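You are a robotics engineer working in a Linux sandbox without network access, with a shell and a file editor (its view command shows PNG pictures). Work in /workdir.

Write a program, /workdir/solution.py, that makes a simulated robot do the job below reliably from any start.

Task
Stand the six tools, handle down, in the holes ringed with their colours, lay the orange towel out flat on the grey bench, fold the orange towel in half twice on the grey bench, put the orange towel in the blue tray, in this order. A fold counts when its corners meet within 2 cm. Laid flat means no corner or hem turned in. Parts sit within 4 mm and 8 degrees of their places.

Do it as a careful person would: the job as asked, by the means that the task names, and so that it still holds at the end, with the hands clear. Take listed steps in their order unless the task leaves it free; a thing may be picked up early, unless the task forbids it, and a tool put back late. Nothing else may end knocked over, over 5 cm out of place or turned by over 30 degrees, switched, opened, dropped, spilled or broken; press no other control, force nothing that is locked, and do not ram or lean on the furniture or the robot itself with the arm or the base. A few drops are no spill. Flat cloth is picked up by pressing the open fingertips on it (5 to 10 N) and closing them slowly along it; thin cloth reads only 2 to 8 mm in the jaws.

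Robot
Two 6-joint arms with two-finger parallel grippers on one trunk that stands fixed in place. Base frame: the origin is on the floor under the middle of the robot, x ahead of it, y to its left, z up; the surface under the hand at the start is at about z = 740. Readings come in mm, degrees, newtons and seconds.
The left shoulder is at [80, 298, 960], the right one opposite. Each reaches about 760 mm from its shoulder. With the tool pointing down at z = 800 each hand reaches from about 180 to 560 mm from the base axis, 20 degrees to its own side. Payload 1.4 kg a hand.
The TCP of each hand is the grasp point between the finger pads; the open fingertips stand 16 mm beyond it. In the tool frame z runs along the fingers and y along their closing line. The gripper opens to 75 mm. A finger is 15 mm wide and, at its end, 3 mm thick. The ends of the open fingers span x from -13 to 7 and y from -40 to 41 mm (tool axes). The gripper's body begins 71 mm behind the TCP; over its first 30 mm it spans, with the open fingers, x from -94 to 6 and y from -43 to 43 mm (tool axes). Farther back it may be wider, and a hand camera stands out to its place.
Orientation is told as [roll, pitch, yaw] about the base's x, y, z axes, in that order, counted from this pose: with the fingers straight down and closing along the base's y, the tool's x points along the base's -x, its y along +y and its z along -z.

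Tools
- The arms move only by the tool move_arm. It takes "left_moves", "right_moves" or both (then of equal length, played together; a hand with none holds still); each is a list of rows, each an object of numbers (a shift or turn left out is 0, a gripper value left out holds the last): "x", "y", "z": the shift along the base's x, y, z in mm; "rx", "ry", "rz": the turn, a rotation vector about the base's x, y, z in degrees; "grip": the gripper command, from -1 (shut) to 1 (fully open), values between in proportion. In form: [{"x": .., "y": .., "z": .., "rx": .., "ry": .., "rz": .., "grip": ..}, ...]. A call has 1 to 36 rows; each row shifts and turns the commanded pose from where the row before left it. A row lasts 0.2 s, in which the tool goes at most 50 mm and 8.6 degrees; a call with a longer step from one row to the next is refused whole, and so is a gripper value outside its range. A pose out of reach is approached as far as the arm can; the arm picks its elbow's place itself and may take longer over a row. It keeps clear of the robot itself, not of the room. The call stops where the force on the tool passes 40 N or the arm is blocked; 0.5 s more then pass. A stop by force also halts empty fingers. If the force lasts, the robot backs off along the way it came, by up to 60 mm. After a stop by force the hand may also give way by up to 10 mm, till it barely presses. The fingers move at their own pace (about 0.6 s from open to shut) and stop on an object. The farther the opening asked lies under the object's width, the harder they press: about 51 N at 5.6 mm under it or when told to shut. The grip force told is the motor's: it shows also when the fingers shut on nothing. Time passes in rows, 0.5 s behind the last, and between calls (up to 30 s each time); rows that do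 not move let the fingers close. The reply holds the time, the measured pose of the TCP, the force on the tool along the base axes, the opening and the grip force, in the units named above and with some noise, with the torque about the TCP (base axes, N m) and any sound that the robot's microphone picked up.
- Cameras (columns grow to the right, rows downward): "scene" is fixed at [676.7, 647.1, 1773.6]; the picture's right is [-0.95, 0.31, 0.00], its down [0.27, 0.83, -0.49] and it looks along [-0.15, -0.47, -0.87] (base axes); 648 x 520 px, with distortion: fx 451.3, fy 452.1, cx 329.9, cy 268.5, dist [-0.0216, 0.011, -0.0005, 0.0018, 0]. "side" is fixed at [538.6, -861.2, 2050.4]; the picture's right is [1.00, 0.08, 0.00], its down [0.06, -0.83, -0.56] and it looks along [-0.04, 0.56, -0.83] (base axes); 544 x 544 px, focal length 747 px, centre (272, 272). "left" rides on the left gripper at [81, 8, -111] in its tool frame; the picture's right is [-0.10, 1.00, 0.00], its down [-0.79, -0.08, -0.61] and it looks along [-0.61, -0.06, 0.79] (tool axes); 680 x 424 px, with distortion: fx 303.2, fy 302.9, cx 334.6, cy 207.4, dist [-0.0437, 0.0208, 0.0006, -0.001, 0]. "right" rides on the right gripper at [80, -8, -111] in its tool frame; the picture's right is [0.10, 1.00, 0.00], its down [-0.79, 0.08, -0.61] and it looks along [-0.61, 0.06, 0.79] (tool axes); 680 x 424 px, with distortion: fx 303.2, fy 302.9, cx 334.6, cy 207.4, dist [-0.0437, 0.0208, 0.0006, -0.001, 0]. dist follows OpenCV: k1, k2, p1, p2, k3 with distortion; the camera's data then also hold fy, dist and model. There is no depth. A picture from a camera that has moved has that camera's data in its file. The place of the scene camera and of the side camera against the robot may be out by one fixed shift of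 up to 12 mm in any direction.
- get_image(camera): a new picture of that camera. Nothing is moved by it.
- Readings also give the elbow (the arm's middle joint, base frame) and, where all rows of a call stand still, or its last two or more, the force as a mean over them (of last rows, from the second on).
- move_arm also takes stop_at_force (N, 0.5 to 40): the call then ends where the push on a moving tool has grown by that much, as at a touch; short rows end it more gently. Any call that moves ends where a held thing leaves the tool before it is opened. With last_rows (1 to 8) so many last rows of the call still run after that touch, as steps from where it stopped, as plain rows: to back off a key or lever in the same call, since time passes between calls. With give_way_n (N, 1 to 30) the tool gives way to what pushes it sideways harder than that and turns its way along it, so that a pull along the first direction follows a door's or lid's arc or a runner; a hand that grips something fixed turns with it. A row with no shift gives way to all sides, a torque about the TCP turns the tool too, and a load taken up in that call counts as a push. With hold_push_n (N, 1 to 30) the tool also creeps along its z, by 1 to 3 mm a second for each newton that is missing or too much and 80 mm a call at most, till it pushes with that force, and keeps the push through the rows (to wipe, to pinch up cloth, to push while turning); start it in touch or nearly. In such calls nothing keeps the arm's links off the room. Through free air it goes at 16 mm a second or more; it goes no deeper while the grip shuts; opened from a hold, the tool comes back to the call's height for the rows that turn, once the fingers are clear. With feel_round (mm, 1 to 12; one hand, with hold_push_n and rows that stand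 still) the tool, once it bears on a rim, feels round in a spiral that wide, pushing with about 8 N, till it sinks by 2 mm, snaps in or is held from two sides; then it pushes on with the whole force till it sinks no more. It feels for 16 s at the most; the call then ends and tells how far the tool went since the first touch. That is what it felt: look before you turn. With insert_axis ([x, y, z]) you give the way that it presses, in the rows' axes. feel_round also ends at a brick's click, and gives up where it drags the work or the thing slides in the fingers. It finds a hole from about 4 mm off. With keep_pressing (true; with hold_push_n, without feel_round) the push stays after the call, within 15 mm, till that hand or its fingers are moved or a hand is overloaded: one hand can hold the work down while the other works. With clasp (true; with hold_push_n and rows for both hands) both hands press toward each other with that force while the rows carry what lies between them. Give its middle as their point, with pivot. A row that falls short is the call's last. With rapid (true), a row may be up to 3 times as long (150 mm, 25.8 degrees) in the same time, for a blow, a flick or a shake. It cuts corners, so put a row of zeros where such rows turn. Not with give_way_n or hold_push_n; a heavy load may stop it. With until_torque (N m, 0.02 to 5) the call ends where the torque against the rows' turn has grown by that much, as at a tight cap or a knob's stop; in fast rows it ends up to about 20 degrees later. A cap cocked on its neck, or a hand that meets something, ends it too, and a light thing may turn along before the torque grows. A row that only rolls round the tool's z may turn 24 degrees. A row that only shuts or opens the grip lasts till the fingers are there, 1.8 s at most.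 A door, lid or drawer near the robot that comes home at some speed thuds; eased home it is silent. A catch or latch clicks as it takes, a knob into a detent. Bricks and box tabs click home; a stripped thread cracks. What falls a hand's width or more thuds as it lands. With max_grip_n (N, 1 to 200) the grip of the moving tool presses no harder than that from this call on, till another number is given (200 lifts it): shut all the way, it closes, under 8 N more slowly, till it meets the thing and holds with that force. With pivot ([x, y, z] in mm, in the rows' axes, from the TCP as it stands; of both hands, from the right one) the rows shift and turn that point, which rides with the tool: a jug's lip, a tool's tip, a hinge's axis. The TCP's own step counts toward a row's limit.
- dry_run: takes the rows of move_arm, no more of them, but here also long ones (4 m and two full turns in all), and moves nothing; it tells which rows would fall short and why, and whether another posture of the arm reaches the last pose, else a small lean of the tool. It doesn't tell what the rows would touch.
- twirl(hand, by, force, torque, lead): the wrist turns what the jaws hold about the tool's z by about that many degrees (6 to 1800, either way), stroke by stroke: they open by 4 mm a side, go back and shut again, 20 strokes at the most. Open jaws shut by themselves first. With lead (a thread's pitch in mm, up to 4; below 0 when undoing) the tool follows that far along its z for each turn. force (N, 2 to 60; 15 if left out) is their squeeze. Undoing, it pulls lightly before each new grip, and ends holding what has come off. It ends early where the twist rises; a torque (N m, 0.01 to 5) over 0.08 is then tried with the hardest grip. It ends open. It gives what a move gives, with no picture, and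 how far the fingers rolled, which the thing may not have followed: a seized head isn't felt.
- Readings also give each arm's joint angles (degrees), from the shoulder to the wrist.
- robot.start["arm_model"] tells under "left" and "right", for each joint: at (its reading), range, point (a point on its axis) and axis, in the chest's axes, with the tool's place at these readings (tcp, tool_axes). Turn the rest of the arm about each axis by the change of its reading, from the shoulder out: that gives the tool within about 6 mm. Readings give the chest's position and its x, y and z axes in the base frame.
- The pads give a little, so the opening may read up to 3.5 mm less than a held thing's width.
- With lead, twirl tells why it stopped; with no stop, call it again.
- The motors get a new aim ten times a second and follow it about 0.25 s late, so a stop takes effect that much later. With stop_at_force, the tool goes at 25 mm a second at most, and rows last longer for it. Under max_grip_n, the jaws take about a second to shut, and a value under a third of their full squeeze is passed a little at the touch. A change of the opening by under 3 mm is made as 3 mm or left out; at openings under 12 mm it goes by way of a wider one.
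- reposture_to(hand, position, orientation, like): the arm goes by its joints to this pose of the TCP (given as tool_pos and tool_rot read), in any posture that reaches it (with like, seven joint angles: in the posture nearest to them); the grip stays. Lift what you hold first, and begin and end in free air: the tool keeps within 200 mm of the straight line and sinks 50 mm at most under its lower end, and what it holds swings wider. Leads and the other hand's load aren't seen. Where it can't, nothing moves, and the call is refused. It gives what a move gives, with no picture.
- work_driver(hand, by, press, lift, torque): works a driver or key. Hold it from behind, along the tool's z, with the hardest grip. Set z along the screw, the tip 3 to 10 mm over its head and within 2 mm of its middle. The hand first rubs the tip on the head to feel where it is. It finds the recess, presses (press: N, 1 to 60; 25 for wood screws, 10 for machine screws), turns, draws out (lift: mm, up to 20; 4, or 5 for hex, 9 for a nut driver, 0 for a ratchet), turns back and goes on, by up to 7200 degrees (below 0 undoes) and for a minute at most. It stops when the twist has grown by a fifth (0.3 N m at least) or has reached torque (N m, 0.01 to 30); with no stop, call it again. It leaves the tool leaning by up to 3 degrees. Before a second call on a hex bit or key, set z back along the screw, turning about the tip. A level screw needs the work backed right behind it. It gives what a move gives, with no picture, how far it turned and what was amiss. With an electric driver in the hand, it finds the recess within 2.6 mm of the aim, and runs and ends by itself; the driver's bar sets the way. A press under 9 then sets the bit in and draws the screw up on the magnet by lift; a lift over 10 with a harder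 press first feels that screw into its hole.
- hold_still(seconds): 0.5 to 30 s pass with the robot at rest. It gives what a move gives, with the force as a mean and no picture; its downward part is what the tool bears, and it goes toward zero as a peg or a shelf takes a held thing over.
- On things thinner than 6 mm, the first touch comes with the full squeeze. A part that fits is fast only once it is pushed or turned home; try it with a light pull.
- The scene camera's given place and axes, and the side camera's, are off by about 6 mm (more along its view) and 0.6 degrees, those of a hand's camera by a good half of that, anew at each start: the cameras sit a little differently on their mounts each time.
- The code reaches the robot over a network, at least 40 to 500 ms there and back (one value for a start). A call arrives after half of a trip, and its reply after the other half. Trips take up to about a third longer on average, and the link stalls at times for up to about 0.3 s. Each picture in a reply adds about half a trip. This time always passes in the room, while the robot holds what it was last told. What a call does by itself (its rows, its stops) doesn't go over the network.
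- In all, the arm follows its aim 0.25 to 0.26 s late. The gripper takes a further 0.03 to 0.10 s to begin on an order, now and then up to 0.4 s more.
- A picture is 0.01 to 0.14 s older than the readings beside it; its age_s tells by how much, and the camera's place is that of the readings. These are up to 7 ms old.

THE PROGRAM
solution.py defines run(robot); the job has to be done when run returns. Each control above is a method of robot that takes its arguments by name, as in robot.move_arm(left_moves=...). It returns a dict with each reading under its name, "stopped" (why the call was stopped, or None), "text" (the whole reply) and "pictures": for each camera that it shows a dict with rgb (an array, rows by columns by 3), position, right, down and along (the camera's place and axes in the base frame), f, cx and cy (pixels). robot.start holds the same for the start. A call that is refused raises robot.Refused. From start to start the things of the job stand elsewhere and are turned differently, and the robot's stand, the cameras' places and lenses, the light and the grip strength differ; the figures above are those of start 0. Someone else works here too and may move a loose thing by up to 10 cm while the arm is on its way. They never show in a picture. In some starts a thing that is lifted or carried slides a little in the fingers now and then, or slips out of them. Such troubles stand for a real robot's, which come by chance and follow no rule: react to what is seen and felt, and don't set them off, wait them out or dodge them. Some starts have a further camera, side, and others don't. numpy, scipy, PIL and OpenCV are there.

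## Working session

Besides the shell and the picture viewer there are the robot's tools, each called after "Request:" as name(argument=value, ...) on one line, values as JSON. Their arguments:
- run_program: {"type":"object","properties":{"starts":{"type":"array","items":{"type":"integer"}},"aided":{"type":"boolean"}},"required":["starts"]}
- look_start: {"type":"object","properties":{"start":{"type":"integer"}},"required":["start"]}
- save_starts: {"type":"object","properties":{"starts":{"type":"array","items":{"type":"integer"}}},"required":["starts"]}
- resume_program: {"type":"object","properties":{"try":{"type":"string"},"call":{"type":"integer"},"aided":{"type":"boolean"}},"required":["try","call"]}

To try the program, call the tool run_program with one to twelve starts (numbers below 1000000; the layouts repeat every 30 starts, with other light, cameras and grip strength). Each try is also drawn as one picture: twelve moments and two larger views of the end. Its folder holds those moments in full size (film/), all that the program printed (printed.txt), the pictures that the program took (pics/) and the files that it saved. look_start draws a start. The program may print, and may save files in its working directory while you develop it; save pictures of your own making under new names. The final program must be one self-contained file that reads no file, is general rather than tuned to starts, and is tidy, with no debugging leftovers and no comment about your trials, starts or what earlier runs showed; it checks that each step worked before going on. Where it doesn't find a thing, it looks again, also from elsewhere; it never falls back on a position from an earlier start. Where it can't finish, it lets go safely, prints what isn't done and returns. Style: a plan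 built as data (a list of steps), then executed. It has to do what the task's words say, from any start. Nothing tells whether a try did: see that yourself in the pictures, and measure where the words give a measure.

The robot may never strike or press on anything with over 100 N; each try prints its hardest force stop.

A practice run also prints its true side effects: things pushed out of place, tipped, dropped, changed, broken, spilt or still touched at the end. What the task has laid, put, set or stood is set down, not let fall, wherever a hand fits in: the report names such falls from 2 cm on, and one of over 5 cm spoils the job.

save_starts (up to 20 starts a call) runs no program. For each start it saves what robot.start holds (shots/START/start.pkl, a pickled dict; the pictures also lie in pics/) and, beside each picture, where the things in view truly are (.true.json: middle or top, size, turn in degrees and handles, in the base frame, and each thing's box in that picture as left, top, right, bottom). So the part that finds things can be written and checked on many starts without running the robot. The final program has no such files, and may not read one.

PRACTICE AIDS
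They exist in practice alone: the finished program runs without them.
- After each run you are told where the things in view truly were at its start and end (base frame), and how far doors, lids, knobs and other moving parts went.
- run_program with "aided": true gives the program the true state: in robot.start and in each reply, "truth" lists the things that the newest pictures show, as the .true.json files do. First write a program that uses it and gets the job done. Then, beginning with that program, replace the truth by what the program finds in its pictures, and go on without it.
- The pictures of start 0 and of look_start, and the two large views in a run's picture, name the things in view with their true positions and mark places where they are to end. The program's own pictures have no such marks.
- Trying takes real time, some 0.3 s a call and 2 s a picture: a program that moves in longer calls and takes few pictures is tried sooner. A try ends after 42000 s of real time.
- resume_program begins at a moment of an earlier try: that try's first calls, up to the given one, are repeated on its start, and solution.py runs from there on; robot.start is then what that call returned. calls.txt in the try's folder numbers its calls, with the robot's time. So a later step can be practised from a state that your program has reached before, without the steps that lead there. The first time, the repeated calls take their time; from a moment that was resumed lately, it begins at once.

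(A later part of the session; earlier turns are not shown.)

```bash
cd /workdir; cat dev/src/70_cloth.py; cat dev/src/68_finding.py
```

```text
# ---------------------------------------------------------------- handling cloth

TOWEL_LENGTH, TOWEL_WIDTH, LAYER = 400.0, 300.0, 6.0
# A tip is pinched along its middle line, with the outer finger on the bench beside it.
TIP_OPENING, TIP_DEPTH = 60.0, 47.0


def pinch(rig, grips, opening, force=4.0):
    """Presses the open fingertips on the cloth, closes them slowly along it, and checks that they hold some.

    grips gives each arm's pose in touch with the bench, and how far the hand is to shift while it closes."""
    poses = {arm: pose for arm, (pose, _) in grips.items()}
    rig.move({arm: [raised(pose, 24)] for arm, pose in poses.items()}, speed=110, openings=dict.fromkeys(grips, opening), rest=2)
    rig.settle({arm: raised(pose, 24) for arm, pose in poses.items()}, 1.6, 16 * UP, (1, 1, 0.3), tries=3)
    rig.move({arm: [raised(pose, 3)] for arm, pose in poses.items()}, speed=45, rest=1)
    LOG('  low', *[x for arm, pose in poses.items() for x in (tips_of(arm.pose) - tips_of(pose), arm.force)])
    for _ in range(3):
        widths = np.append(np.linspace(min(max(arm.width for arm in grips), opening), 13, 9), 0)
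        aims = {}
        for arm, ((p, R), shift) in grips.items():
            track = [arm.joints_for((p + UP + shift * (1 - w / opening), R)) for w in np.append(widths[0], widths)]
            aims[arm] = [a + arm.lean_for(q, -(force + 0.3 * (k % 2)) * UP) for k, (a, q) in enumerate(zip(arm.aims(track), track))]
        if rig.play(aims, dict.fromkeys(grips, [None, None, *widths[1:]]), rest=3):
            break
    LOG('  shut', *[x for arm, (pose, shift) in grips.items() for x in (tips_of(arm.pose) - tips_of(pose) - shift, arm.force, arm.width)], CORNERS())
    check_holding(grips)


def holds_cloth(arm):
    return 1.0 < arm.width < 25


def check_holding(arms):
    for arm in arms:
        if not holds_cloth(arm):
            raise Failure('the towel is not in the %s hand' % arm.name)


def carry_cloth(scene, ways, speed=130.0, rest=1):
    done = carry(scene, ways, speed, rest)
    check_holding(ways)
    if not done:
        raise Failure('the arms were stopped: %s' % scene.rig.stopped)


def draw(scene, ways, speed=130.0, rest=1):
    """Takes held tips through points, each given against the workplace with the heading in which the cloth runs from the hand."""
    origin = at_height(scene.workplace, BENCH)
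    carry_cloth(scene, {arm: [(origin + point, rz(inward) @ scene.holds[arm]) for point, inward in way] for arm, way in ways.items()}, speed, rest)


def let_go(scene, ways, opening):
    """Opens the hands while they take their first step, and moves them on; ways lists each hand's shifts from where it is."""
    rig = scene.rig
    poses = {arm: arm.pose for arm in ways}
    rig.move({arm: [(poses[arm][0] + way[0], poses[arm][1])] for arm, way in ways.items()}, speed=60, openings=dict.fromkeys(ways, opening), rest=3)
    carry(scene, {arm: [(tips_of(poses[arm]) + shift, poses[arm][1]) for shift in way[1:]] for arm, way in ways.items()}, speed=90, rest=0)


def tip_pose(scene, arm, tip):
    """The cost and pose for pinching a tip, best with the hand's front toward its own side of the cloth."""
    point = tip.point + (TIP_DEPTH - TIP_OPENING / 2) * along(tip.inward) + floor_under(scene, tip.point) * UP
    options = [(abs(wrap(swerve, 180)) + 30 * (swerve > 90) + 0.4 * abs(lean), tips_at(point, hand_axes(tip.inward + 90 * arm.side + swerve, lean)))
               for swerve in (*range(-50, 51, 10), *range(130, 231, 10)) for lean in (0, 8, 16, 22, 28, 33, 38, 43, -8, -16)]
    return cheapest(scene, arm, options, TIP_OPENING, scene.rig.other(arm).pose, (0, 70))


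def floor_under(scene, point):
    """The height above the bench of what lies under a point."""
    on_board = (abs(scene.board.to_local(point)[:2]) < BOARD_HALF).all()
    return BOARD_TOP if on_board else TRAY_FLOOR * (abs(scene.tray.to_local(point)[:2]) < TRAY_HALF).all()


def take_tip(scene, arm, tip):
    """Looks at a tip from close by, pinches it and lifts it a little."""
    def pose_for(tip):
        cost, pose = tip_pose(scene, arm, tip)
        if cost > 160:
            raise Failure('the %s hand cannot get at the towel' % arm.name)
        return pose

    for _ in range(3):
        travel(scene, {arm: raised(pose_for(tip), 70)}, {arm: TIP_OPENING}, rest=4)
        view = look(scene, arm.name)
        DUMP('tip', [view])
        footprint, sought = towel_footprint([view]), tip
        tip = footprint.tip_near(sought.point, 35) or footprint.end_toward(sought.inward + 180, sought.point)
        LOG('  tip', arm.name, *sought, 'seen', *tip, CORNERS())
        if length(tip.point - sought.point) < 40:
            break
    pose = pose_for(tip)
    if length(turn_of(pose[1] @ arm.pose[1].T)) > 25:
        travel(scene, {arm: raised(pose, 70)}, rest=0)
    pinch(scene.rig, {arm: (pose, 8 * along(tip.inward))}, TIP_OPENING)
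    scene.holds[arm] = hand_axes(90 * arm.side + wrap(yaw_of(pose[1]) - tip.inward + 90, 180))
    carry_cloth(scene, {arm: [(tips_of(pose) + 45 * UP + 20 * along(tip.inward), pose[1])]}, rest=0)


def put_down(scene):
    """Lowers what the hands hold onto the free bench, and lets go."""
    arms = [arm for arm in scene.rig.arms.values() if holds_cloth(arm)]
    ways = {}
    for arm in arms:
        tips = tips_of(arm.pose)
        place = np.clip(tips[:2] - scene.workplace, (40, -140), (260, 140))
        if len(arms) > 1:
            place[1] = 100 * arm.side
        place = at_height(scene.workplace + place, BENCH + 30)
        ways[arm] = [(at_height(place, max(tips[2], BENCH + 90)), arm.pose[1]), (place, hand_axes(yaw_of(arm.pose[1])))]
    if arms:
        carry(scene, ways, speed=110)
        let_go(scene, dict.fromkeys(arms, [8 * UP, 110 * UP]), 45)


# ---------------------------------------------------------------- finding the towel and the tray

WHOLE_BENCH = (130, -640), (900, 480)
Tip = namedtuple('Tip', 'point inward flaw')
BALL = np.vstack([box_corners(-np.ones(3), np.ones(3)) * 0.66, 1.15 * np.eye(3), -1.15 * np.eye(3)])


def disc(radius):
    return cv2.getStructuringElement(cv2.MORPH_ELLIPSE, (2 * int(radius) + 1,) * 2)


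def grown(mask, radius):
    return cv2.dilate(mask.astype(np.uint8), disc(radius)) > 0


def largest_patch(mask):
    count, labels, stats, _ = cv2.connectedComponentsWithStats(mask.astype(np.uint8))
    return labels == 1 + stats[1:, cv2.CC_STAT_AREA].argmax() if count > 1 else mask


def over_area(view, low, high):
    """The pixels whose rays come down on this part of the bench."""
    height, width = view.free.shape
    ground = view.on_level(4.0 * np.stack(np.meshgrid(np.arange(width // 4), np.arange(height // 4)), -1) + 2, BENCH)[..., :2]
    inside = ((ground > low) & (ground < high)).all(-1)
    return (cv2.resize(inside.astype(np.uint8), (width, height), interpolation=cv2.INTER_NEAREST) > 0) & (view.free > 0)


def patches_like(core, amount, least, alike, area):
    """The patches that reach into the area and have the least share of the core's amount of colour, against what lies around the core."""
    if core.sum() < 120:
        return np.zeros_like(core)
    full, around = np.median(amount[core]), np.percentile(amount[grown(core, 20) & ~grown(core, 4)], 35)
    mask = (amount > around + least * (full - around)) & alike
    mask = cv2.morphologyEx(cv2.morphologyEx(mask.astype(np.uint8), cv2.MORPH_OPEN, disc(1)), cv2.MORPH_CLOSE, disc(2))
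    count, labels = cv2.connectedComponents(mask)
    strong = np.bincount(labels[area & (amount > 0.7 * full)], minlength=count)
    return (strong[labels] > 25 + 0.03 * np.bincount(labels.ravel())[labels]) & (mask > 0)


def mark_things(view):
    """Notes in the view which pixels show the towel and which the tray."""
    red, green, blue = cv2.GaussianBlur(view.rgb.astype(np.float32), (0, 0), 0.7).transpose(2, 0, 1)
    warmth, redness = (red - blue) / (red + green + blue + 15), (red - green) / (red - blue + 1e-3)
    area = over_area(view, (190, -420), (820, 330))
    core = largest_patch(~grown(~(area & (warmth > 0.27) & (red > 45) & (abs(redness - 0.66) < 0.13)), 2))
    shade = np.median(redness[core]) if core.any() else 0
    view.towel = patches_like(core, warmth, 0.36, (redness > shade - 0.11) & (redness < shade + 0.32), area)
    area = over_area(view, WHOLE_BENCH[0], (900, 100))
    view.tray = patches_like(largest_patch(area & (warmth < -0.13) & (abs(redness - 0.45) < 0.25)), -warmth, 0.28, abs(redness - 0.45) < 0.5, area)


def look(scene, name):
    """A view with the towel and the tray marked in it, and all but the tray that may stand before them hidden."""
    view = scene.rig.look(name)
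    middle, half = np.array(PLATFORM)
    parts = [box_corners((-60, y, 793), (middle[0] + half[0] + 6, y + 110, 868)) for y in range(-440, 440, 110)]
    for arm in scene.rig.arms.values():
        centres, radii = body_of(arm.side, arm.pose, arm.width)
        balls = [centre + (radius + 8) * BALL for centre, radius in zip([arm_base(arm.side), *centres[:9]], [50, *radii[:9]])]
        parts += [np.vstack(pair) for pair in zip(balls, balls[1:])]
        if arm.name != name:
            hand = gripper_parts(arm.width) + [box_corners((-30, -10, -190), (90, 10, -125))]
            parts += [(arm.pose[0] + part[:, None] @ arm.pose[1].T + 7 * BALL).reshape(-1, 3) for part in hand]
    view.hide(parts)
    mark_things(view)
    view.hide([scene.board.to_base(box_corners((-174, -114, 0), (174, 114, BOARD_TOP + 2))), scene.board.to_base(box_corners((-174, -85, 0), (100, 85, 42))),
               scene.stand.to_base(box_corners((STAND_X - 31, -108, 0), (STAND_X + 31, 108, STAND_TOP + 3))),
               scene.stand.to_base(box_corners((STAND_X - 15, -100, 0), (STAND_X + 15, 100, STAND_TOP + TOOL_LENGTH - HOLE_DEPTH + 5)))])
    return view


def overview(scene, arms):
    """Views from the fixed cameras, and from these hands raised at their own sides."""
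    middle = at_height(scene.workplace + [190, 0], BENCH)
    goals = {}
    for arm in arms:
        R = hand_axes(-62 * arm.side, 8)
        goals[arm] = middle - 500 * R @ unit([-0.46, 0, 0.89]) - R @ arm.mount()[0], R
    travel(scene, goals, dict.fromkeys(arms, FULL_OPENING), rest=4)
    return [look(scene, name) for name in [arm.name for arm in arms] + list(scene.rig.fixed)]


def rim_of(view, mask, other):
    """Pixel places on the mask's outline where nothing else stands before it."""
    contours = cv2.findContours(mask.astype(np.uint8), cv2.RETR_EXTERNAL, cv2.CHAIN_APPROX_NONE)[0]
    uv = np.vstack([np.zeros((0, 2), int)] + [contour[::2, 0] for contour in contours])
    clear = cv2.erode(((view.free > 0) & ~other).astype(np.uint8), disc(3), borderValue=0)
    return uv[clear[uv[:, 1], uv[:, 0]] > 0] + 0.5


def rectangle(middle, yaw, half):
    """Corners, counter-clockwise from the one that is near and left at yaw 0."""
    return middle[:2] + np.array([[-1, 1], [-1, -1], [1, -1], [1, 1]]) * half @ rz(yaw)[:2, :2].T


def frame_of(corners):
    """The level frame in the middle of a rectangle, with x within a quarter turn of the base's."""
    return level_pose(corners.mean(0), wrap(heading(corners[2] + corners[3] - corners[0] - corners[1]), 180))


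def sizes_of(corners):
    """The lengths of the near, right, far and left side."""
    return length(np.roll(corners, -1, 0) - corners)


def outside_sides(corners, points):
    """How far each point lies outside each side of a convex outline."""
    sides = unit(np.roll(corners, -1, 0) - corners)
    normals = sides[:, ::-1] * [1, -1]
    return points[..., :2] @ normals.T - (corners * normals).sum(1)


def fit_slab(rims, corners, heights, firmness):
    """Fits the four corners of a slab that lies on the bench to its rims, given as pairs of a view and pixel places.

    heights gives its height at each side, and firmness how well it keeps its shape.
    Also tells what length of each side was seen, and how much of the rims near it agrees."""
    grounds = [np.vstack([view.on_level(uv, BENCH + z)[:, :2] for view, uv in rims if len(uv)] + [np.zeros((0, 2))]) for z in (1, 31)]
    first = corners - corners.mean(0)

    def misses(corners):
        low, high = (outside_sides(corners, ground) for ground in grounds)
        return np.minimum(low, low + (high - low) * (np.array(heights) - 1) / 30)

    def misfit(x, near, scale, guess):
        corners = x[3:].reshape(4, 2) + x[:2] + first @ rz(x[2])[:2, :2].T
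        miss = misses(corners)[near].max(1) / scale
        return np.concatenate([np.sign(miss) * np.sqrt(np.log1p(miss ** 2)), (x[:3] - guess) / [25, 25, 8], x[3:] * firmness])

    x = np.concatenate([corners.mean(0), np.zeros(9)])
    guess = x[:3].copy()
    for scale in (10, 4, 2):
        near = abs(misses(corners).max(1)) < 4 * scale
        x = least_squares(misfit, x, args=(near, scale, guess), max_nfev=20).x
        corners = x[3:].reshape(4, 2) + x[:2] + first @ rz(x[2])[:2, :2].T
    miss = misses(corners)
    agree = abs(miss.max(1)) < 6
    seen = [8.0 * len(np.unique(grounds[0][agree & (miss.argmax(1) == k)] @ unit(corners[(k + 1) % 4] - corners[k]) // 8)) for k in range(4)]
    return corners, np.array(seen), agree.sum() / max((abs(miss.max(1)) < 45).sum(), 1)


def creases_in(view):
    """The pixels of the towel at which its shading changes sharply: at ridges, and at hems that lie on it."""
    inner = cv2.erode((view.towel & (view.free > 0)).astype(np.uint8), disc(3), borderValue=0).astype(np.float32)
    level = np.log(view.rgb.astype(np.float32).sum(2) + 10)
    fine, coarse = (cv2.GaussianBlur(level * inner, (0, 0), s) / (cv2.GaussianBlur(inner, (0, 0), s) + 1e-6) for s in (1.5, 4.5))
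    return abs(fine - coarse) * inner > 0.06


class Footprint:
    """Where on a level the views show a thing, and where they show that there is none of it.

    Unknown things may stand before the fixed cameras, so these count only where no hand sees the bench."""

    def __init__(self, views, masks, z):
        self.plan = plan = Plan(*WHOLE_BENCH, 2.0)
        shown, self.bare, self.creased, settled = np.zeros((4, *plan.shape), bool)
        for view, mask in sorted(zip(views, masks), key=lambda pair: pair[0].name not in SIDES):
            here = plan.lay(view, mask.astype(np.float32), z) > 0.5
            clear = plan.lay(view, view.free * ~grown(view.towel & ~mask, 2), z) > 0.99
            shown |= here
            if view.name in SIDES:
                self.creased |= plan.lay(view, creases_in(view).astype(np.float32), z) > 0.5
                self.bare |= clear & ~here
                settled |= clear
            else:
                self.bare |= clear & ~here & ~settled
        covered = shown & ~self.bare
        self.covered = covered & largest_patch(grown(covered, 8))
        self.cells = plan.xy[self.covered]
        self.area = len(self.cells) * plan.cell ** 2

    def creased_within(self, corners, margin):
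        """The creased area that lies more than the margin inside an outline."""
        return (outside_sides(corners, self.plan.xy[self.creased]).max(1) < -margin).sum() * self.plan.cell ** 2

    def lack_at(self, corners):
        """How far each corner lies out on the bare bench."""
        return cdist(corners, self.plan.xy[~self.bare]).min(1)

    def end_toward(self, outward, near=None):
        """The middle of the outline's end in a heading, as a tip; near restricts it to the surroundings of a point."""
        cells = self.cells if near is None else self.cells[length(self.cells - near[:2]) < 130]
        if len(cells) < 100:
            raise Failure('the towel is not in view')
        out = cells @ along(outward)[:2]
        middle = cells[out > out.max() - 14].mean(0)
        point = cells[(length(cells - middle) - 0.9 * out).argmin()]
        return Tip(at_height(point, BENCH), heading(cells[length(cells - point) < 40].mean(0) - point), 0.8)

    def tip_near(self, point, within):
        return min((tip for tip in self.tips() if length(tip.point - point) < within), key=lambda tip: length(tip.point - point), default=None)

    def box(self):
        """The least rectangle about the thing, or None."""
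        if len(self.cells) < 1000:
            return None
        middle, size, yaw = cv2.minAreaRect(self.cells.astype(np.float32))
        return rectangle(np.array(middle), wrap(yaw, 90), np.array(size if abs(wrap(yaw, 180)) < 45 else size[::-1]) / 2)

    def tips(self):
        """The outline's tips, each as its place, the heading into the cloth, and how unlike a free square corner it is."""
        plan, rim = self.plan, self.covered & grown(self.bare, 1)
        filled = self.covered + 0.5 * (~self.covered & ~self.bare)
        near, far = (cv2.filter2D(filled, -1, disc(r / plan.cell) / disc(r / plan.cell).sum()) for r in (20, 46))
        share = np.where(rim, near + far, 9) / 2
        found = []
        while share.min() < 0.41 and len(found) < 8:
            cell = np.unravel_index(share.argmin(), share.shape)
            away = plan.xy - plan.xy[cell]
            distance = length(away)
            share[distance < 36] = 9
            tip = self.covered & (distance < 44)
            flaw = abs(near[cell] - 0.27) + abs(far[cell] - 0.26) + 0.4 * self.creased[tip].mean()
            if tip.sum() > 0.09 * (distance < 44).sum():
                found.append(Tip(at_height(plan.xy[cell], BENCH), heading(away[tip].mean(0)), flaw))
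        return found


def towel_footprint(views, z=BENCH + 4):
    return Footprint(views, [view.towel for view in views], z)


def fit_towel(views, corners, heights, firmness=0.1):
    return fit_slab([(view, rim_of(view, view.towel, view.tray)) for view in views if view.name in SIDES], corners, heights, firmness)


def fit_tray(scene, views):
    """Takes the tray's place from the views if they show it; tells whether they do."""
    rims = [(view, rim_of(view, view.tray, view.towel)) for view in views]
    guesses = [(scene.tray.pose[0], scene.tray.yaw)] if scene.tray else []
    box = Footprint(views, [view.tray for view in views], BENCH + TRAY_TOP / 2).box()
    if box is not None:
        guesses += [(box.mean(0), heading(box[3] - box[0]) + quarter) for quarter in (0, 90)]
    for middle, yaw in guesses:
        corners, seen, share = fit_slab(rims, rectangle(middle, yaw, TRAY_HALF), [TRAY_TOP] * 4, 0.6)
        LOG('   tray', ''.join(view.name[0] for view in views), corners.mean(0), heading(corners[3] - corners[0]), seen, share)
        if share > 0.65 and seen[::2].sum() > 70 and seen[1::2].sum() > 70:
            scene.tray = Tray(frame_of(corners))
            return True
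    return False
```

```bash
cd /workdir; cat dev/devlib.py dev/t6.py dev/src/90_plan.py dev/src/76_fold.py
```

```text
# ======== development helpers (not part of the final program)
import copy, os, pickle, time, traceback
np.set_printoptions(precision=1, suppress=True, linewidth=220)
_STATE = dict(t=0.0, calls=0, truth={}, n=0)
def LOG(*a):
    with open('log.txt', 'a') as f:
        print('%6.1f #%d' % (_STATE['t'], _STATE['calls']), *[round(float(x), 2) if isinstance(x, (float, np.floating)) else x for x in a], file=f)
def SAVE(name, image):
    _STATE['n'] += 1
    cv2.imwrite('d%03d_%s.png' % (_STATE['n'], name), np.ascontiguousarray(image[..., ::-1]) if image.ndim == 3 else image)
def DUMP(name, thing):
    _STATE['n'] += 1
    pickle.dump(thing, open('d%03d_%s.pkl' % (_STATE['n'], name), 'wb'))
def TRUTH(name):
    return _STATE['truth'].get(name)
def ALIAS():
    import sys, types
    m = types.ModuleType('<run_path>'); m.__dict__.update(globals()); sys.modules['<run_path>'] = m
def _slim(self):
    d = dict(self.__dict__); d.pop('lab', None); d['free'] = d['free'].astype(np.uint8); return d
def _fat(self, d):
    self.__dict__.update(d); self.free = self.free.astype(np.float32); self.lab = cv2.cvtColor(self.rgb.astype(np.float32) / 255, cv2.COLOR_RGB2Lab)
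View.__getstate__, View.__setstate__ = _slim, _fat
class Spy:
    def __init__(self, robot):
        ALIAS()
        self._r = robot; self.start = robot.start; self.Refused = robot.Refused
        self._see(robot.start)
    def _see(self, r):
        _STATE['t'] = r.get('t', _STATE['t'])
        for o in r.get('truth', []):
            if 'top' in o: _STATE.setdefault('places', {})[o['name']] = o
            if 'centre' in o: _STATE['truth'][o['name']] = o
        odd = {k: v for k, v in r.items() if not any(s in k for s in ('tool_', 'ft_force', 'torque', 'gripper_', 'joint angles', 'elbow', 'chest', 'truth', 'pictures', 'text', 'arm_model', 'joints allow', 'mean force', 'taken', 'stops so far', 'stopped in')) and k != 't' and v}
        if odd: LOG('  REPLY', odd)
    def __getattr__(self, name):
        def call(**k):
            r = getattr(self._r, name)(**k)
            _STATE['calls'] += 1
            self._see(r)
            return r
        return call
def CHECKPOINT(tag, scene, *things):
    robot, scene.rig.robot = scene.rig.robot, None
    pickle.dump((scene, things), open('cp_%d.pkl' % _STATE['calls'], 'wb'))
    scene.rig.robot = robot
    LOG('checkpoint', tag)
def RESTORE(robot, path):
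    scene, things = pickle.load(open(path, 'rb'))
    scene.rig.robot = robot
    if getattr(scene, 'tray', None) is None:
        scene.tray = None
    _STATE['calls'] = int(path.split('_')[-1][:-4])
    return (scene, *things)
def TOWEL():
    o = TRUTH('orange towel')
    return np.array(o['own_corners'])
def SNAP(rig, tag, names=None):
    views = [rig.look(n) for n in (names or rig.fixed)]
    DUMP(tag, views)
    o = TRUTH('orange towel') or {}
    LOG('SNAP', _STATE['n'], tag, np.array(o.get('own_corners', [])).astype(int).tolist(), o.get('lies_open'), o.get('top_z'), {k: v for k, v in o.items() if k not in ('name', 'centre', 'corners', 'own_corners', 'lies_open', 'top_z', 'box')})
    return views
def TRUE_TRAY(scene):
    o = TRUTH('blue tray') or _STATE['places']['blue tray']
    scene.tray = Tray(level_pose(o.get('centre', o.get('top')), wrap(o['yaw'] + 90, 180)))
def P(*a): return np.array(a, float)
def two(rig, a, b, Ra, Rb):
    return {rig.left: (np.array(a, float), Ra), rig.right: (np.array(b, float), Rb)}
def go(rig, *steps, **k):
    LOG('   slack', [[round(a.slack(p)) for a, p in poses.items()] for poses in steps])
    rig.move({a: [poses[a] for poses in steps] for a in steps[0]}, **k)
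def VARIANT(base, variants):
    "the variant for this try, by the number of its folder"
    import glob
    n = max(int(os.path.basename(d)[:3]) for d in glob.glob('/workdir/runs/[0-9]*'))
    LOG('VARIANT', n, os.getcwd(), variants[(n - base) % len(variants)])
    return variants[(n - base) % len(variants)]
def CORNERS():
    o = TRUTH('orange towel') or {}
    return '| %s %s' % (str(np.array(o.get('own_corners', [])).astype(int).tolist()).replace(' ', ''), o.get('lies_open'))
VAR = {}
def REPORT():
    o = TRUTH('orange towel'); t = TRUTH('blue tray')
    if not o: return ''
    c = np.array(o['own_corners']); d = cdist(c[:, :2], c[:, :2]); order = c[:, 2].argsort()
    return 'open %s top %s pairs %s by height %s tray %s' % (o.get('lies_open'), o.get('top_z'), d[np.triu_indices(4, 1)].round(), (c[order] - c[order[0]] * [1, 1, 0]).astype(int).tolist(), t and (t['centre'], t['yaw']))
def run(robot):
    robot = Spy(robot)
    scene = Scene(robot); rig = scene.rig
    survey(scene)
    scene.stand.filled = set(COLOURS); scene.board.lying = {}
    withdraw(rig)
    CHECKPOINT('surveyed', scene)
    r = np.random.default_rng(int(abs(robot.start['left_tool_pos'][0] * 10 + robot.start['right_tool_pos'][1] * 1000)))
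    VAR.update(until=300, diag=r.permutation(3).tolist(), away=r.permutation(2).tolist(), toward=r.permutation(3).tolist(), hemshift=18)
    LOG(VAR)
    left = execute(scene, [Step('', lambda s: 0, None, 1)] + build_plan(scene)[6:])
    LOG('LEFT', [s.name for s in left])


# ---------------------------------------------------------------- the plan
# A step's check, if it has one, tells from fresh views of the bench whether its result holds.

Step = namedtuple('Step', 'name action check tries')


def build_plan(scene):
    """The tools from the middle of the board outward, then the towel."""
    colours = sorted(COLOURS, key=lambda colour: abs(NOTCH_X[scene.board.notches[colour]] + 12))
    return [Step('stand the %s tool in its hole' % colour, partial(stand_tool, colour=colour), None, 1) for colour in colours] + [
        Step('lay the towel flat', lay_flat, partial(lies_as, FLAT), 9),
        Step('fold the towel in half', fold_once, partial(lies_as, HALVED), 6),
        Step('fold the towel in half again', fold_again, partial(lies_as, QUARTERED), 5),
        Step('put the towel in the tray', put_in_tray, lies_in_tray, 4),
        Step('put the tray back', return_tray, None, 1)]


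def execute(scene, plan):
    """Works through the plan, going back as far as a failed step has undone earlier ones; returns the steps left undone."""
    arms, used, k = list(scene.rig.arms.values()), dict.fromkeys(plan, 0), 0
    while k < len(plan) and used[plan[k]] < plan[k].tries:
        step = plan[k]
        used[step] += 1
        LOG('STEP', step.name)
        try:
            step.action(scene)
            worked = True
        except Failure as failure:
            print('Could not %s: %s.' % (step.name, failure))
            LOG('TROUBLE', failure, CORNERS())
            worked = False
        if not step.check:
            k += worked
            continue
        put_down(scene)
        views = overview(scene, arms)
        DUMP('after', views)
        if worked and step.check(scene, views):
            LOG('DONE', step.name, REPORT())
            CHECKPOINT(step.name, scene)
            k += 1
        else:
            LOG('NOT DONE', step.name, REPORT())
            if _STATE['t'] > VAR.get('until', 1e9): return plan[k:]
            while plan[k - 1].check and not plan[k - 1].check(scene, views):
                k -= 1
    return plan[k:]


# ---------------------------------------------------------------- folding the towel
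# A state of the towel: its height at the near, right, far and left side, and the bounds of its length (along x) and width.

State = namedtuple('State', 'heights least most margin')
FLAT = State((LAYER,) * 4, (398, 285), (430, 312), 0)
HALVED = State((12, 16, 12, 12), (285, 190), (325, 218), 65)
QUARTERED = State((22, 26, 22, 22), (132, 185), (168, 222), 60)

HEM_OPENING, HEM_DEPTH = 54.0, 42.0
# A fold: the state before it, how far apart the hands take the hem and how hard they press, the length that is laid over,
# how far before the other hem the fingers stop, and by how much the upper layer is shifted toward the right hand.
Fold = namedtuple('Fold', 'state gap force radius short shift')
FIRST_FOLD = Fold(FLAT, 256.0, 4.0, 168.0, 38.0, 8.0)  # the second fold's thickness uses the shift up
SECOND_FOLD = Fold(HALVED, 162.0, 8.0, 117.0, 33.0, 0.0)


def lies_as(state, scene, views):
    """Whether the towel lies as a full, smooth rectangle of this state's size; notes its corners."""
    footprint = towel_footprint(views, BENCH + np.mean(state.heights) / 2)
    box = footprint.box()
    if box is None:
        return False
    scene.towel, seen, share = fit_towel(views, box, state.heights, 0.08)
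    sizes = sizes_of(scene.towel).reshape(2, 2)[:, ::-1]
    lack, creased = footprint.lack_at(scene.towel), footprint.creased_within(scene.towel, state.margin)
    LOG('  slab', scene.towel.astype(int).tolist(), sizes.ravel().round(), share, 'lack', lack, 'creased', creased, CORNERS())
    return (sizes > state.least).all() and (sizes < state.most).all() and share > 0.75 and lack.max() < 8 + max(state.heights) and creased < 400


def point_on(corners, side, share):
    """The point on the bench that lies this share along a side."""
    return at_height(corners[side] + share * (corners[(side + 1) % 4] - corners[side]), BENCH)


def grips_by_sight(scene, arms, state, grip_for, opening):
    """Takes hands over their grips on the towel; returns the grips as each hand's own picture places them."""
    travel(scene, {arm: raised(grip_for(arm, scene.towel), 85) for arm in arms}, dict.fromkeys(arms, opening), rest=4)
    grips = {}
    for arm in arms:
        view = look(scene, arm.name)
        DUMP('hover', [view])
        corners, seen, share = fit_towel([view], scene.towel, state.heights, 0.15)
        grips[arm] = grip_for(arm, corners)
        LOG('  sight', arm.name, (corners - scene.towel).round().tolist(), seen, share, arm.slack(grips[arm]), scene.room(arm, grips[arm], opening))
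        if share < 0.55 or seen.sum() < 150 or length(corners - scene.towel).max() > 28:
            raise Failure('the towel has moved')
        if arm.slack(grips[arm]) < 0 or scene.room(arm, grips[arm], opening) < 3:
            raise Failure('the %s hand cannot get at the towel' % arm.name)
    return grips


def beside_middle(corners, side, offset):
    """The point on a side that lies this far from its middle, counter-clockwise."""
    return point_on(corners, side, 0.5 + offset / sizes_of(corners)[side])


def take_hem(scene, fold, axes):
    """Pinches the towel's near hem with both hands; returns the middle between them and the heading across the hem."""
    def grip_for(arm, corners):
        ahead = heading(corners[1] - corners[0]) + 90
        return tips_at(beside_middle(corners, 0, -arm.side * fold.gap / 2) + (HEM_DEPTH - HEM_OPENING / 2) * along(ahead), axes(arm, ahead, -3))

    grips = grips_by_sight(scene, scene.rig.arms.values(), fold.state, grip_for, HEM_OPENING)
    ahead = heading(scene.towel[1] - scene.towel[0]) + 90
    shift = VAR.get('hemshift', 0) * (fold is SECOND_FOLD) * along(ahead)
    pinch(scene.rig, {arm: (pose, shift) for arm, pose in grips.items()}, HEM_OPENING, fold.force)
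    return np.mean([tips_of(pose) for pose in grips.values()], 0) + shift, ahead


def carry_hem(scene, fold, axes, way, speed=120.0, rest=4):
    """Takes the middle of the held hem through points, each with the heading across the hem."""
    carry_cloth(scene, {arm: [(middle + arm.side * (fold.gap / 2 - 1) * along(ahead + 90), axes(arm, ahead)) for middle, ahead in way]
                        for arm in scene.rig.arms.values()}, speed, rest)


def sight_hem(scene, fold, arm, middle, ahead):
    """The last strip of what lies on the bench ahead of the hands, as this hand sees it; None if its hem does not lie clean."""
    view = look(scene, arm.name)
    DUMP('apex', [view])
    footprint, width = towel_footprint([view]), sizes_of(scene.towel)[2]
    forth, across = ((footprint.cells - middle[:2]) @ rz(ahead)[:2, :2]).T
    if (abs(across) < width / 2).sum() < 500:
        return None
    strip = rectangle(middle + (np.percentile(forth[abs(across) < width / 2], 99) - 30) * along(ahead), ahead, (30, width / 2))
    corners, seen, share = fit_towel([view], strip, fold.state.heights, 0.12)
    lack, creased = footprint.lack_at(corners[2:]), footprint.creased_within(corners, 0.5 * fold.state.margin)
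    LOG('  apex', arm.name, arm.width, corners[2:].round().tolist(), (corners - strip)[2:].round().tolist(), seen, share, 'lack', lack, 'creased', creased, CORNERS())
    return corners if seen[2] > 60 and lack.max() < 14 + max(fold.state.heights) else None


def lay_over(scene, fold, axes, middle, ahead, roll):
    """With half of the towel hanging from the hands, lays the held hem onto the other one; tells whether that one lay clean."""
    strips = {arm: sight_hem(scene, fold, arm, middle, ahead) for arm in scene.rig.arms.values()}
    if any(strip is None for strip in strips.values()):
        return False
    ahead = np.mean([ahead + wrap(heading(strip[3] - strip[2]) - 90 - ahead) for strip in strips.values()])
    forth, r = along(ahead), fold.radius
    ends = {arm: beside_middle(strip, 2, arm.side * fold.gap / 2 - fold.shift) - (fold.short - 0.6 * arm.side * fold.shift) * forth for arm, strip in strips.items()}
    way = (0.84 * r, 1.02 * r, 0), (0.4 * r, 0.55 * r, roll), (0, 10 + fold.state.heights[0], roll)
    carry_cloth(scene, {arm: [(end - s * forth + z * UP, axes(arm, ahead, tilt)) for s, z, tilt in way] for arm, end in ends.items()}, speed=90, rest=3)
    LOG('  down', *[x for arm in ends for x in (tips_of(arm.pose) - ends[arm], arm.width)], CORNERS())
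    let_go(scene, dict.fromkeys(ends, [12 * forth + 10 * UP, 35 * forth + 18 * UP, 45 * forth + 80 * UP]), 50)
    return True


def fold_once(scene):
    """Lifts the towel by its near hem, turns it a quarter, lays half of it down from left to right and the rest over that."""
    def axes(arm, ahead, roll=0.0):
        return turn(roll * along(ahead + 90)) @ hand_axes(ahead - 90, 5 * arm.side * (1 - ahead / 45))

    fold, (x, y) = FIRST_FOLD, scene.workplace
    start, ahead = take_hem(scene, fold, axes)
    over, hem = np.array([x + 160, y, BENCH]), np.array([x + 160, np.clip(10, y + 62, y + 100), BENCH])
    carry_hem(scene, fold, axes, [(start + [10, 0, 70], ahead), (over + [-30, 0, 300], 0), (over + 405 * UP, 0), (over + 405 * UP, 90)], speed=140, rest=0)
    for _ in range(3):
        carry_hem(scene, fold, axes, [(hem + [0, 0, 405], 90), (hem + [0, 40, 392], 90)], rest=6)
        LOG('  hang', CORNERS())
        apex = hem + [0, -198, fold.radius]
        carry_hem(scene, fold, axes, [(hem + [0, -45, 350], 90), (apex, 90)], speed=110)
        if lay_over(scene, fold, axes, apex, 90, 0):
            return
    raise Failure('the far hem does not lie clean')


def fold_again(scene):
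    """Takes the near end of the halved towel and lays it over onto the far one."""
    def axes(arm, ahead, roll=0.0):
        return turn(roll * along(ahead + 90)) @ hand_axes(ahead - 90 * arm.side, 21)

    fold = SECOND_FOLD
    start, ahead = take_hem(scene, fold, axes)
    apex = start + np.clip(scene.workplace[0] + 10 - start[0], -70, 10) * along(ahead) + 122 * UP
    carry_hem(scene, fold, axes, [(start + 60 * UP, ahead), (apex, ahead)], speed=110)
    if not lay_over(scene, fold, axes, apex, ahead, 15):
        raise Failure('the far hem does not lie clean')


# ---------------------------------------------------------------- putting the towel in the tray

PACKET_OPENING, PACKET_DEPTH = 60.0, 45.0


def put_in_tray(scene):
    """Takes the folded towel by its closed right side and lays it into the tray from the left."""
    rig, arm = scene.rig, scene.rig.right

    def grip_for(arm, corners):
        ahead = heading(corners[2] - corners[1])
        return tips_at(point_on(corners, 1, 0.5) + (PACKET_DEPTH - PACKET_OPENING / 2) * along(ahead + 90) + 2 * UP, hand_axes(ahead, 10, 6))

    find_tray(scene, [look(scene, name) for name in ['right', *rig.fixed]])
    grips = grips_by_sight(scene, [arm], QUARTERED, grip_for, PACKET_OPENING)
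    pinch(rig, {arm: (grips[arm], np.zeros(3))}, PACKET_OPENING, 8.0)
    tips, R = tips_of(arm.pose), hand_axes(yaw_of(arm.pose[1]), 10)
    high = VAR.get('high', 105)
    carry_cloth(scene, {arm: [(tips + [0, 20, 60], R), (tips + [0, 35 + (high - 105) * 0.5, high], R)]}, speed=100, rest=3)
    views = [look(scene, name) for name in ['right', *rig.fixed]]
    DUMP('lifted', views)
    fit_tray(scene, views)
    LOG('  lifted', arm.width, CORNERS())
    x = np.clip(scene.tray.to_local(tips)[0], -40, 40)
    way = ((190, 105), (50, 105), (5, 90), (-64, 42), (-86, 16)) if high < 150 else ((190, high), (125, high), (85, 150), (-40, 40), (-66, 16))
    carry_cloth(scene, {arm: [(scene.tray.to_base([x, y, z]), hand_axes(scene.tray.yaw, 10)) for y, z in way]}, speed=100, rest=2)
    LOG('  in', arm.width, scene.tray.to_local(tips_of(arm.pose)), CORNERS())
    let_go(scene, {arm: [10 * UP, 100 * UP]}, 50)


def lies_in_tray(scene, views):
    """Whether the towel lies within the tray's walls, as seen from above."""
    find_tray(scene, views[1:3])
    look_at(scene.rig, scene.rig.right, scene.tray.pose[0], 400)
    views = [look(scene, 'right')]
    DUMP('intray', views)
    fit_tray(scene, views)
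    cells = towel_footprint(views, BENCH + TRAY_TOP).cells
    beyond = outside_sides(scene.tray.corners, cells).max(1)
    LOG('  in tray', len(cells) * 4, len(cells) and np.percentile(beyond, 99.5), scene.tray.pose[0], scene.tray.yaw, CORNERS())
    return 22000 < len(cells) * 4 < 42000 and np.percentile(beyond, 99.5) < 4
```

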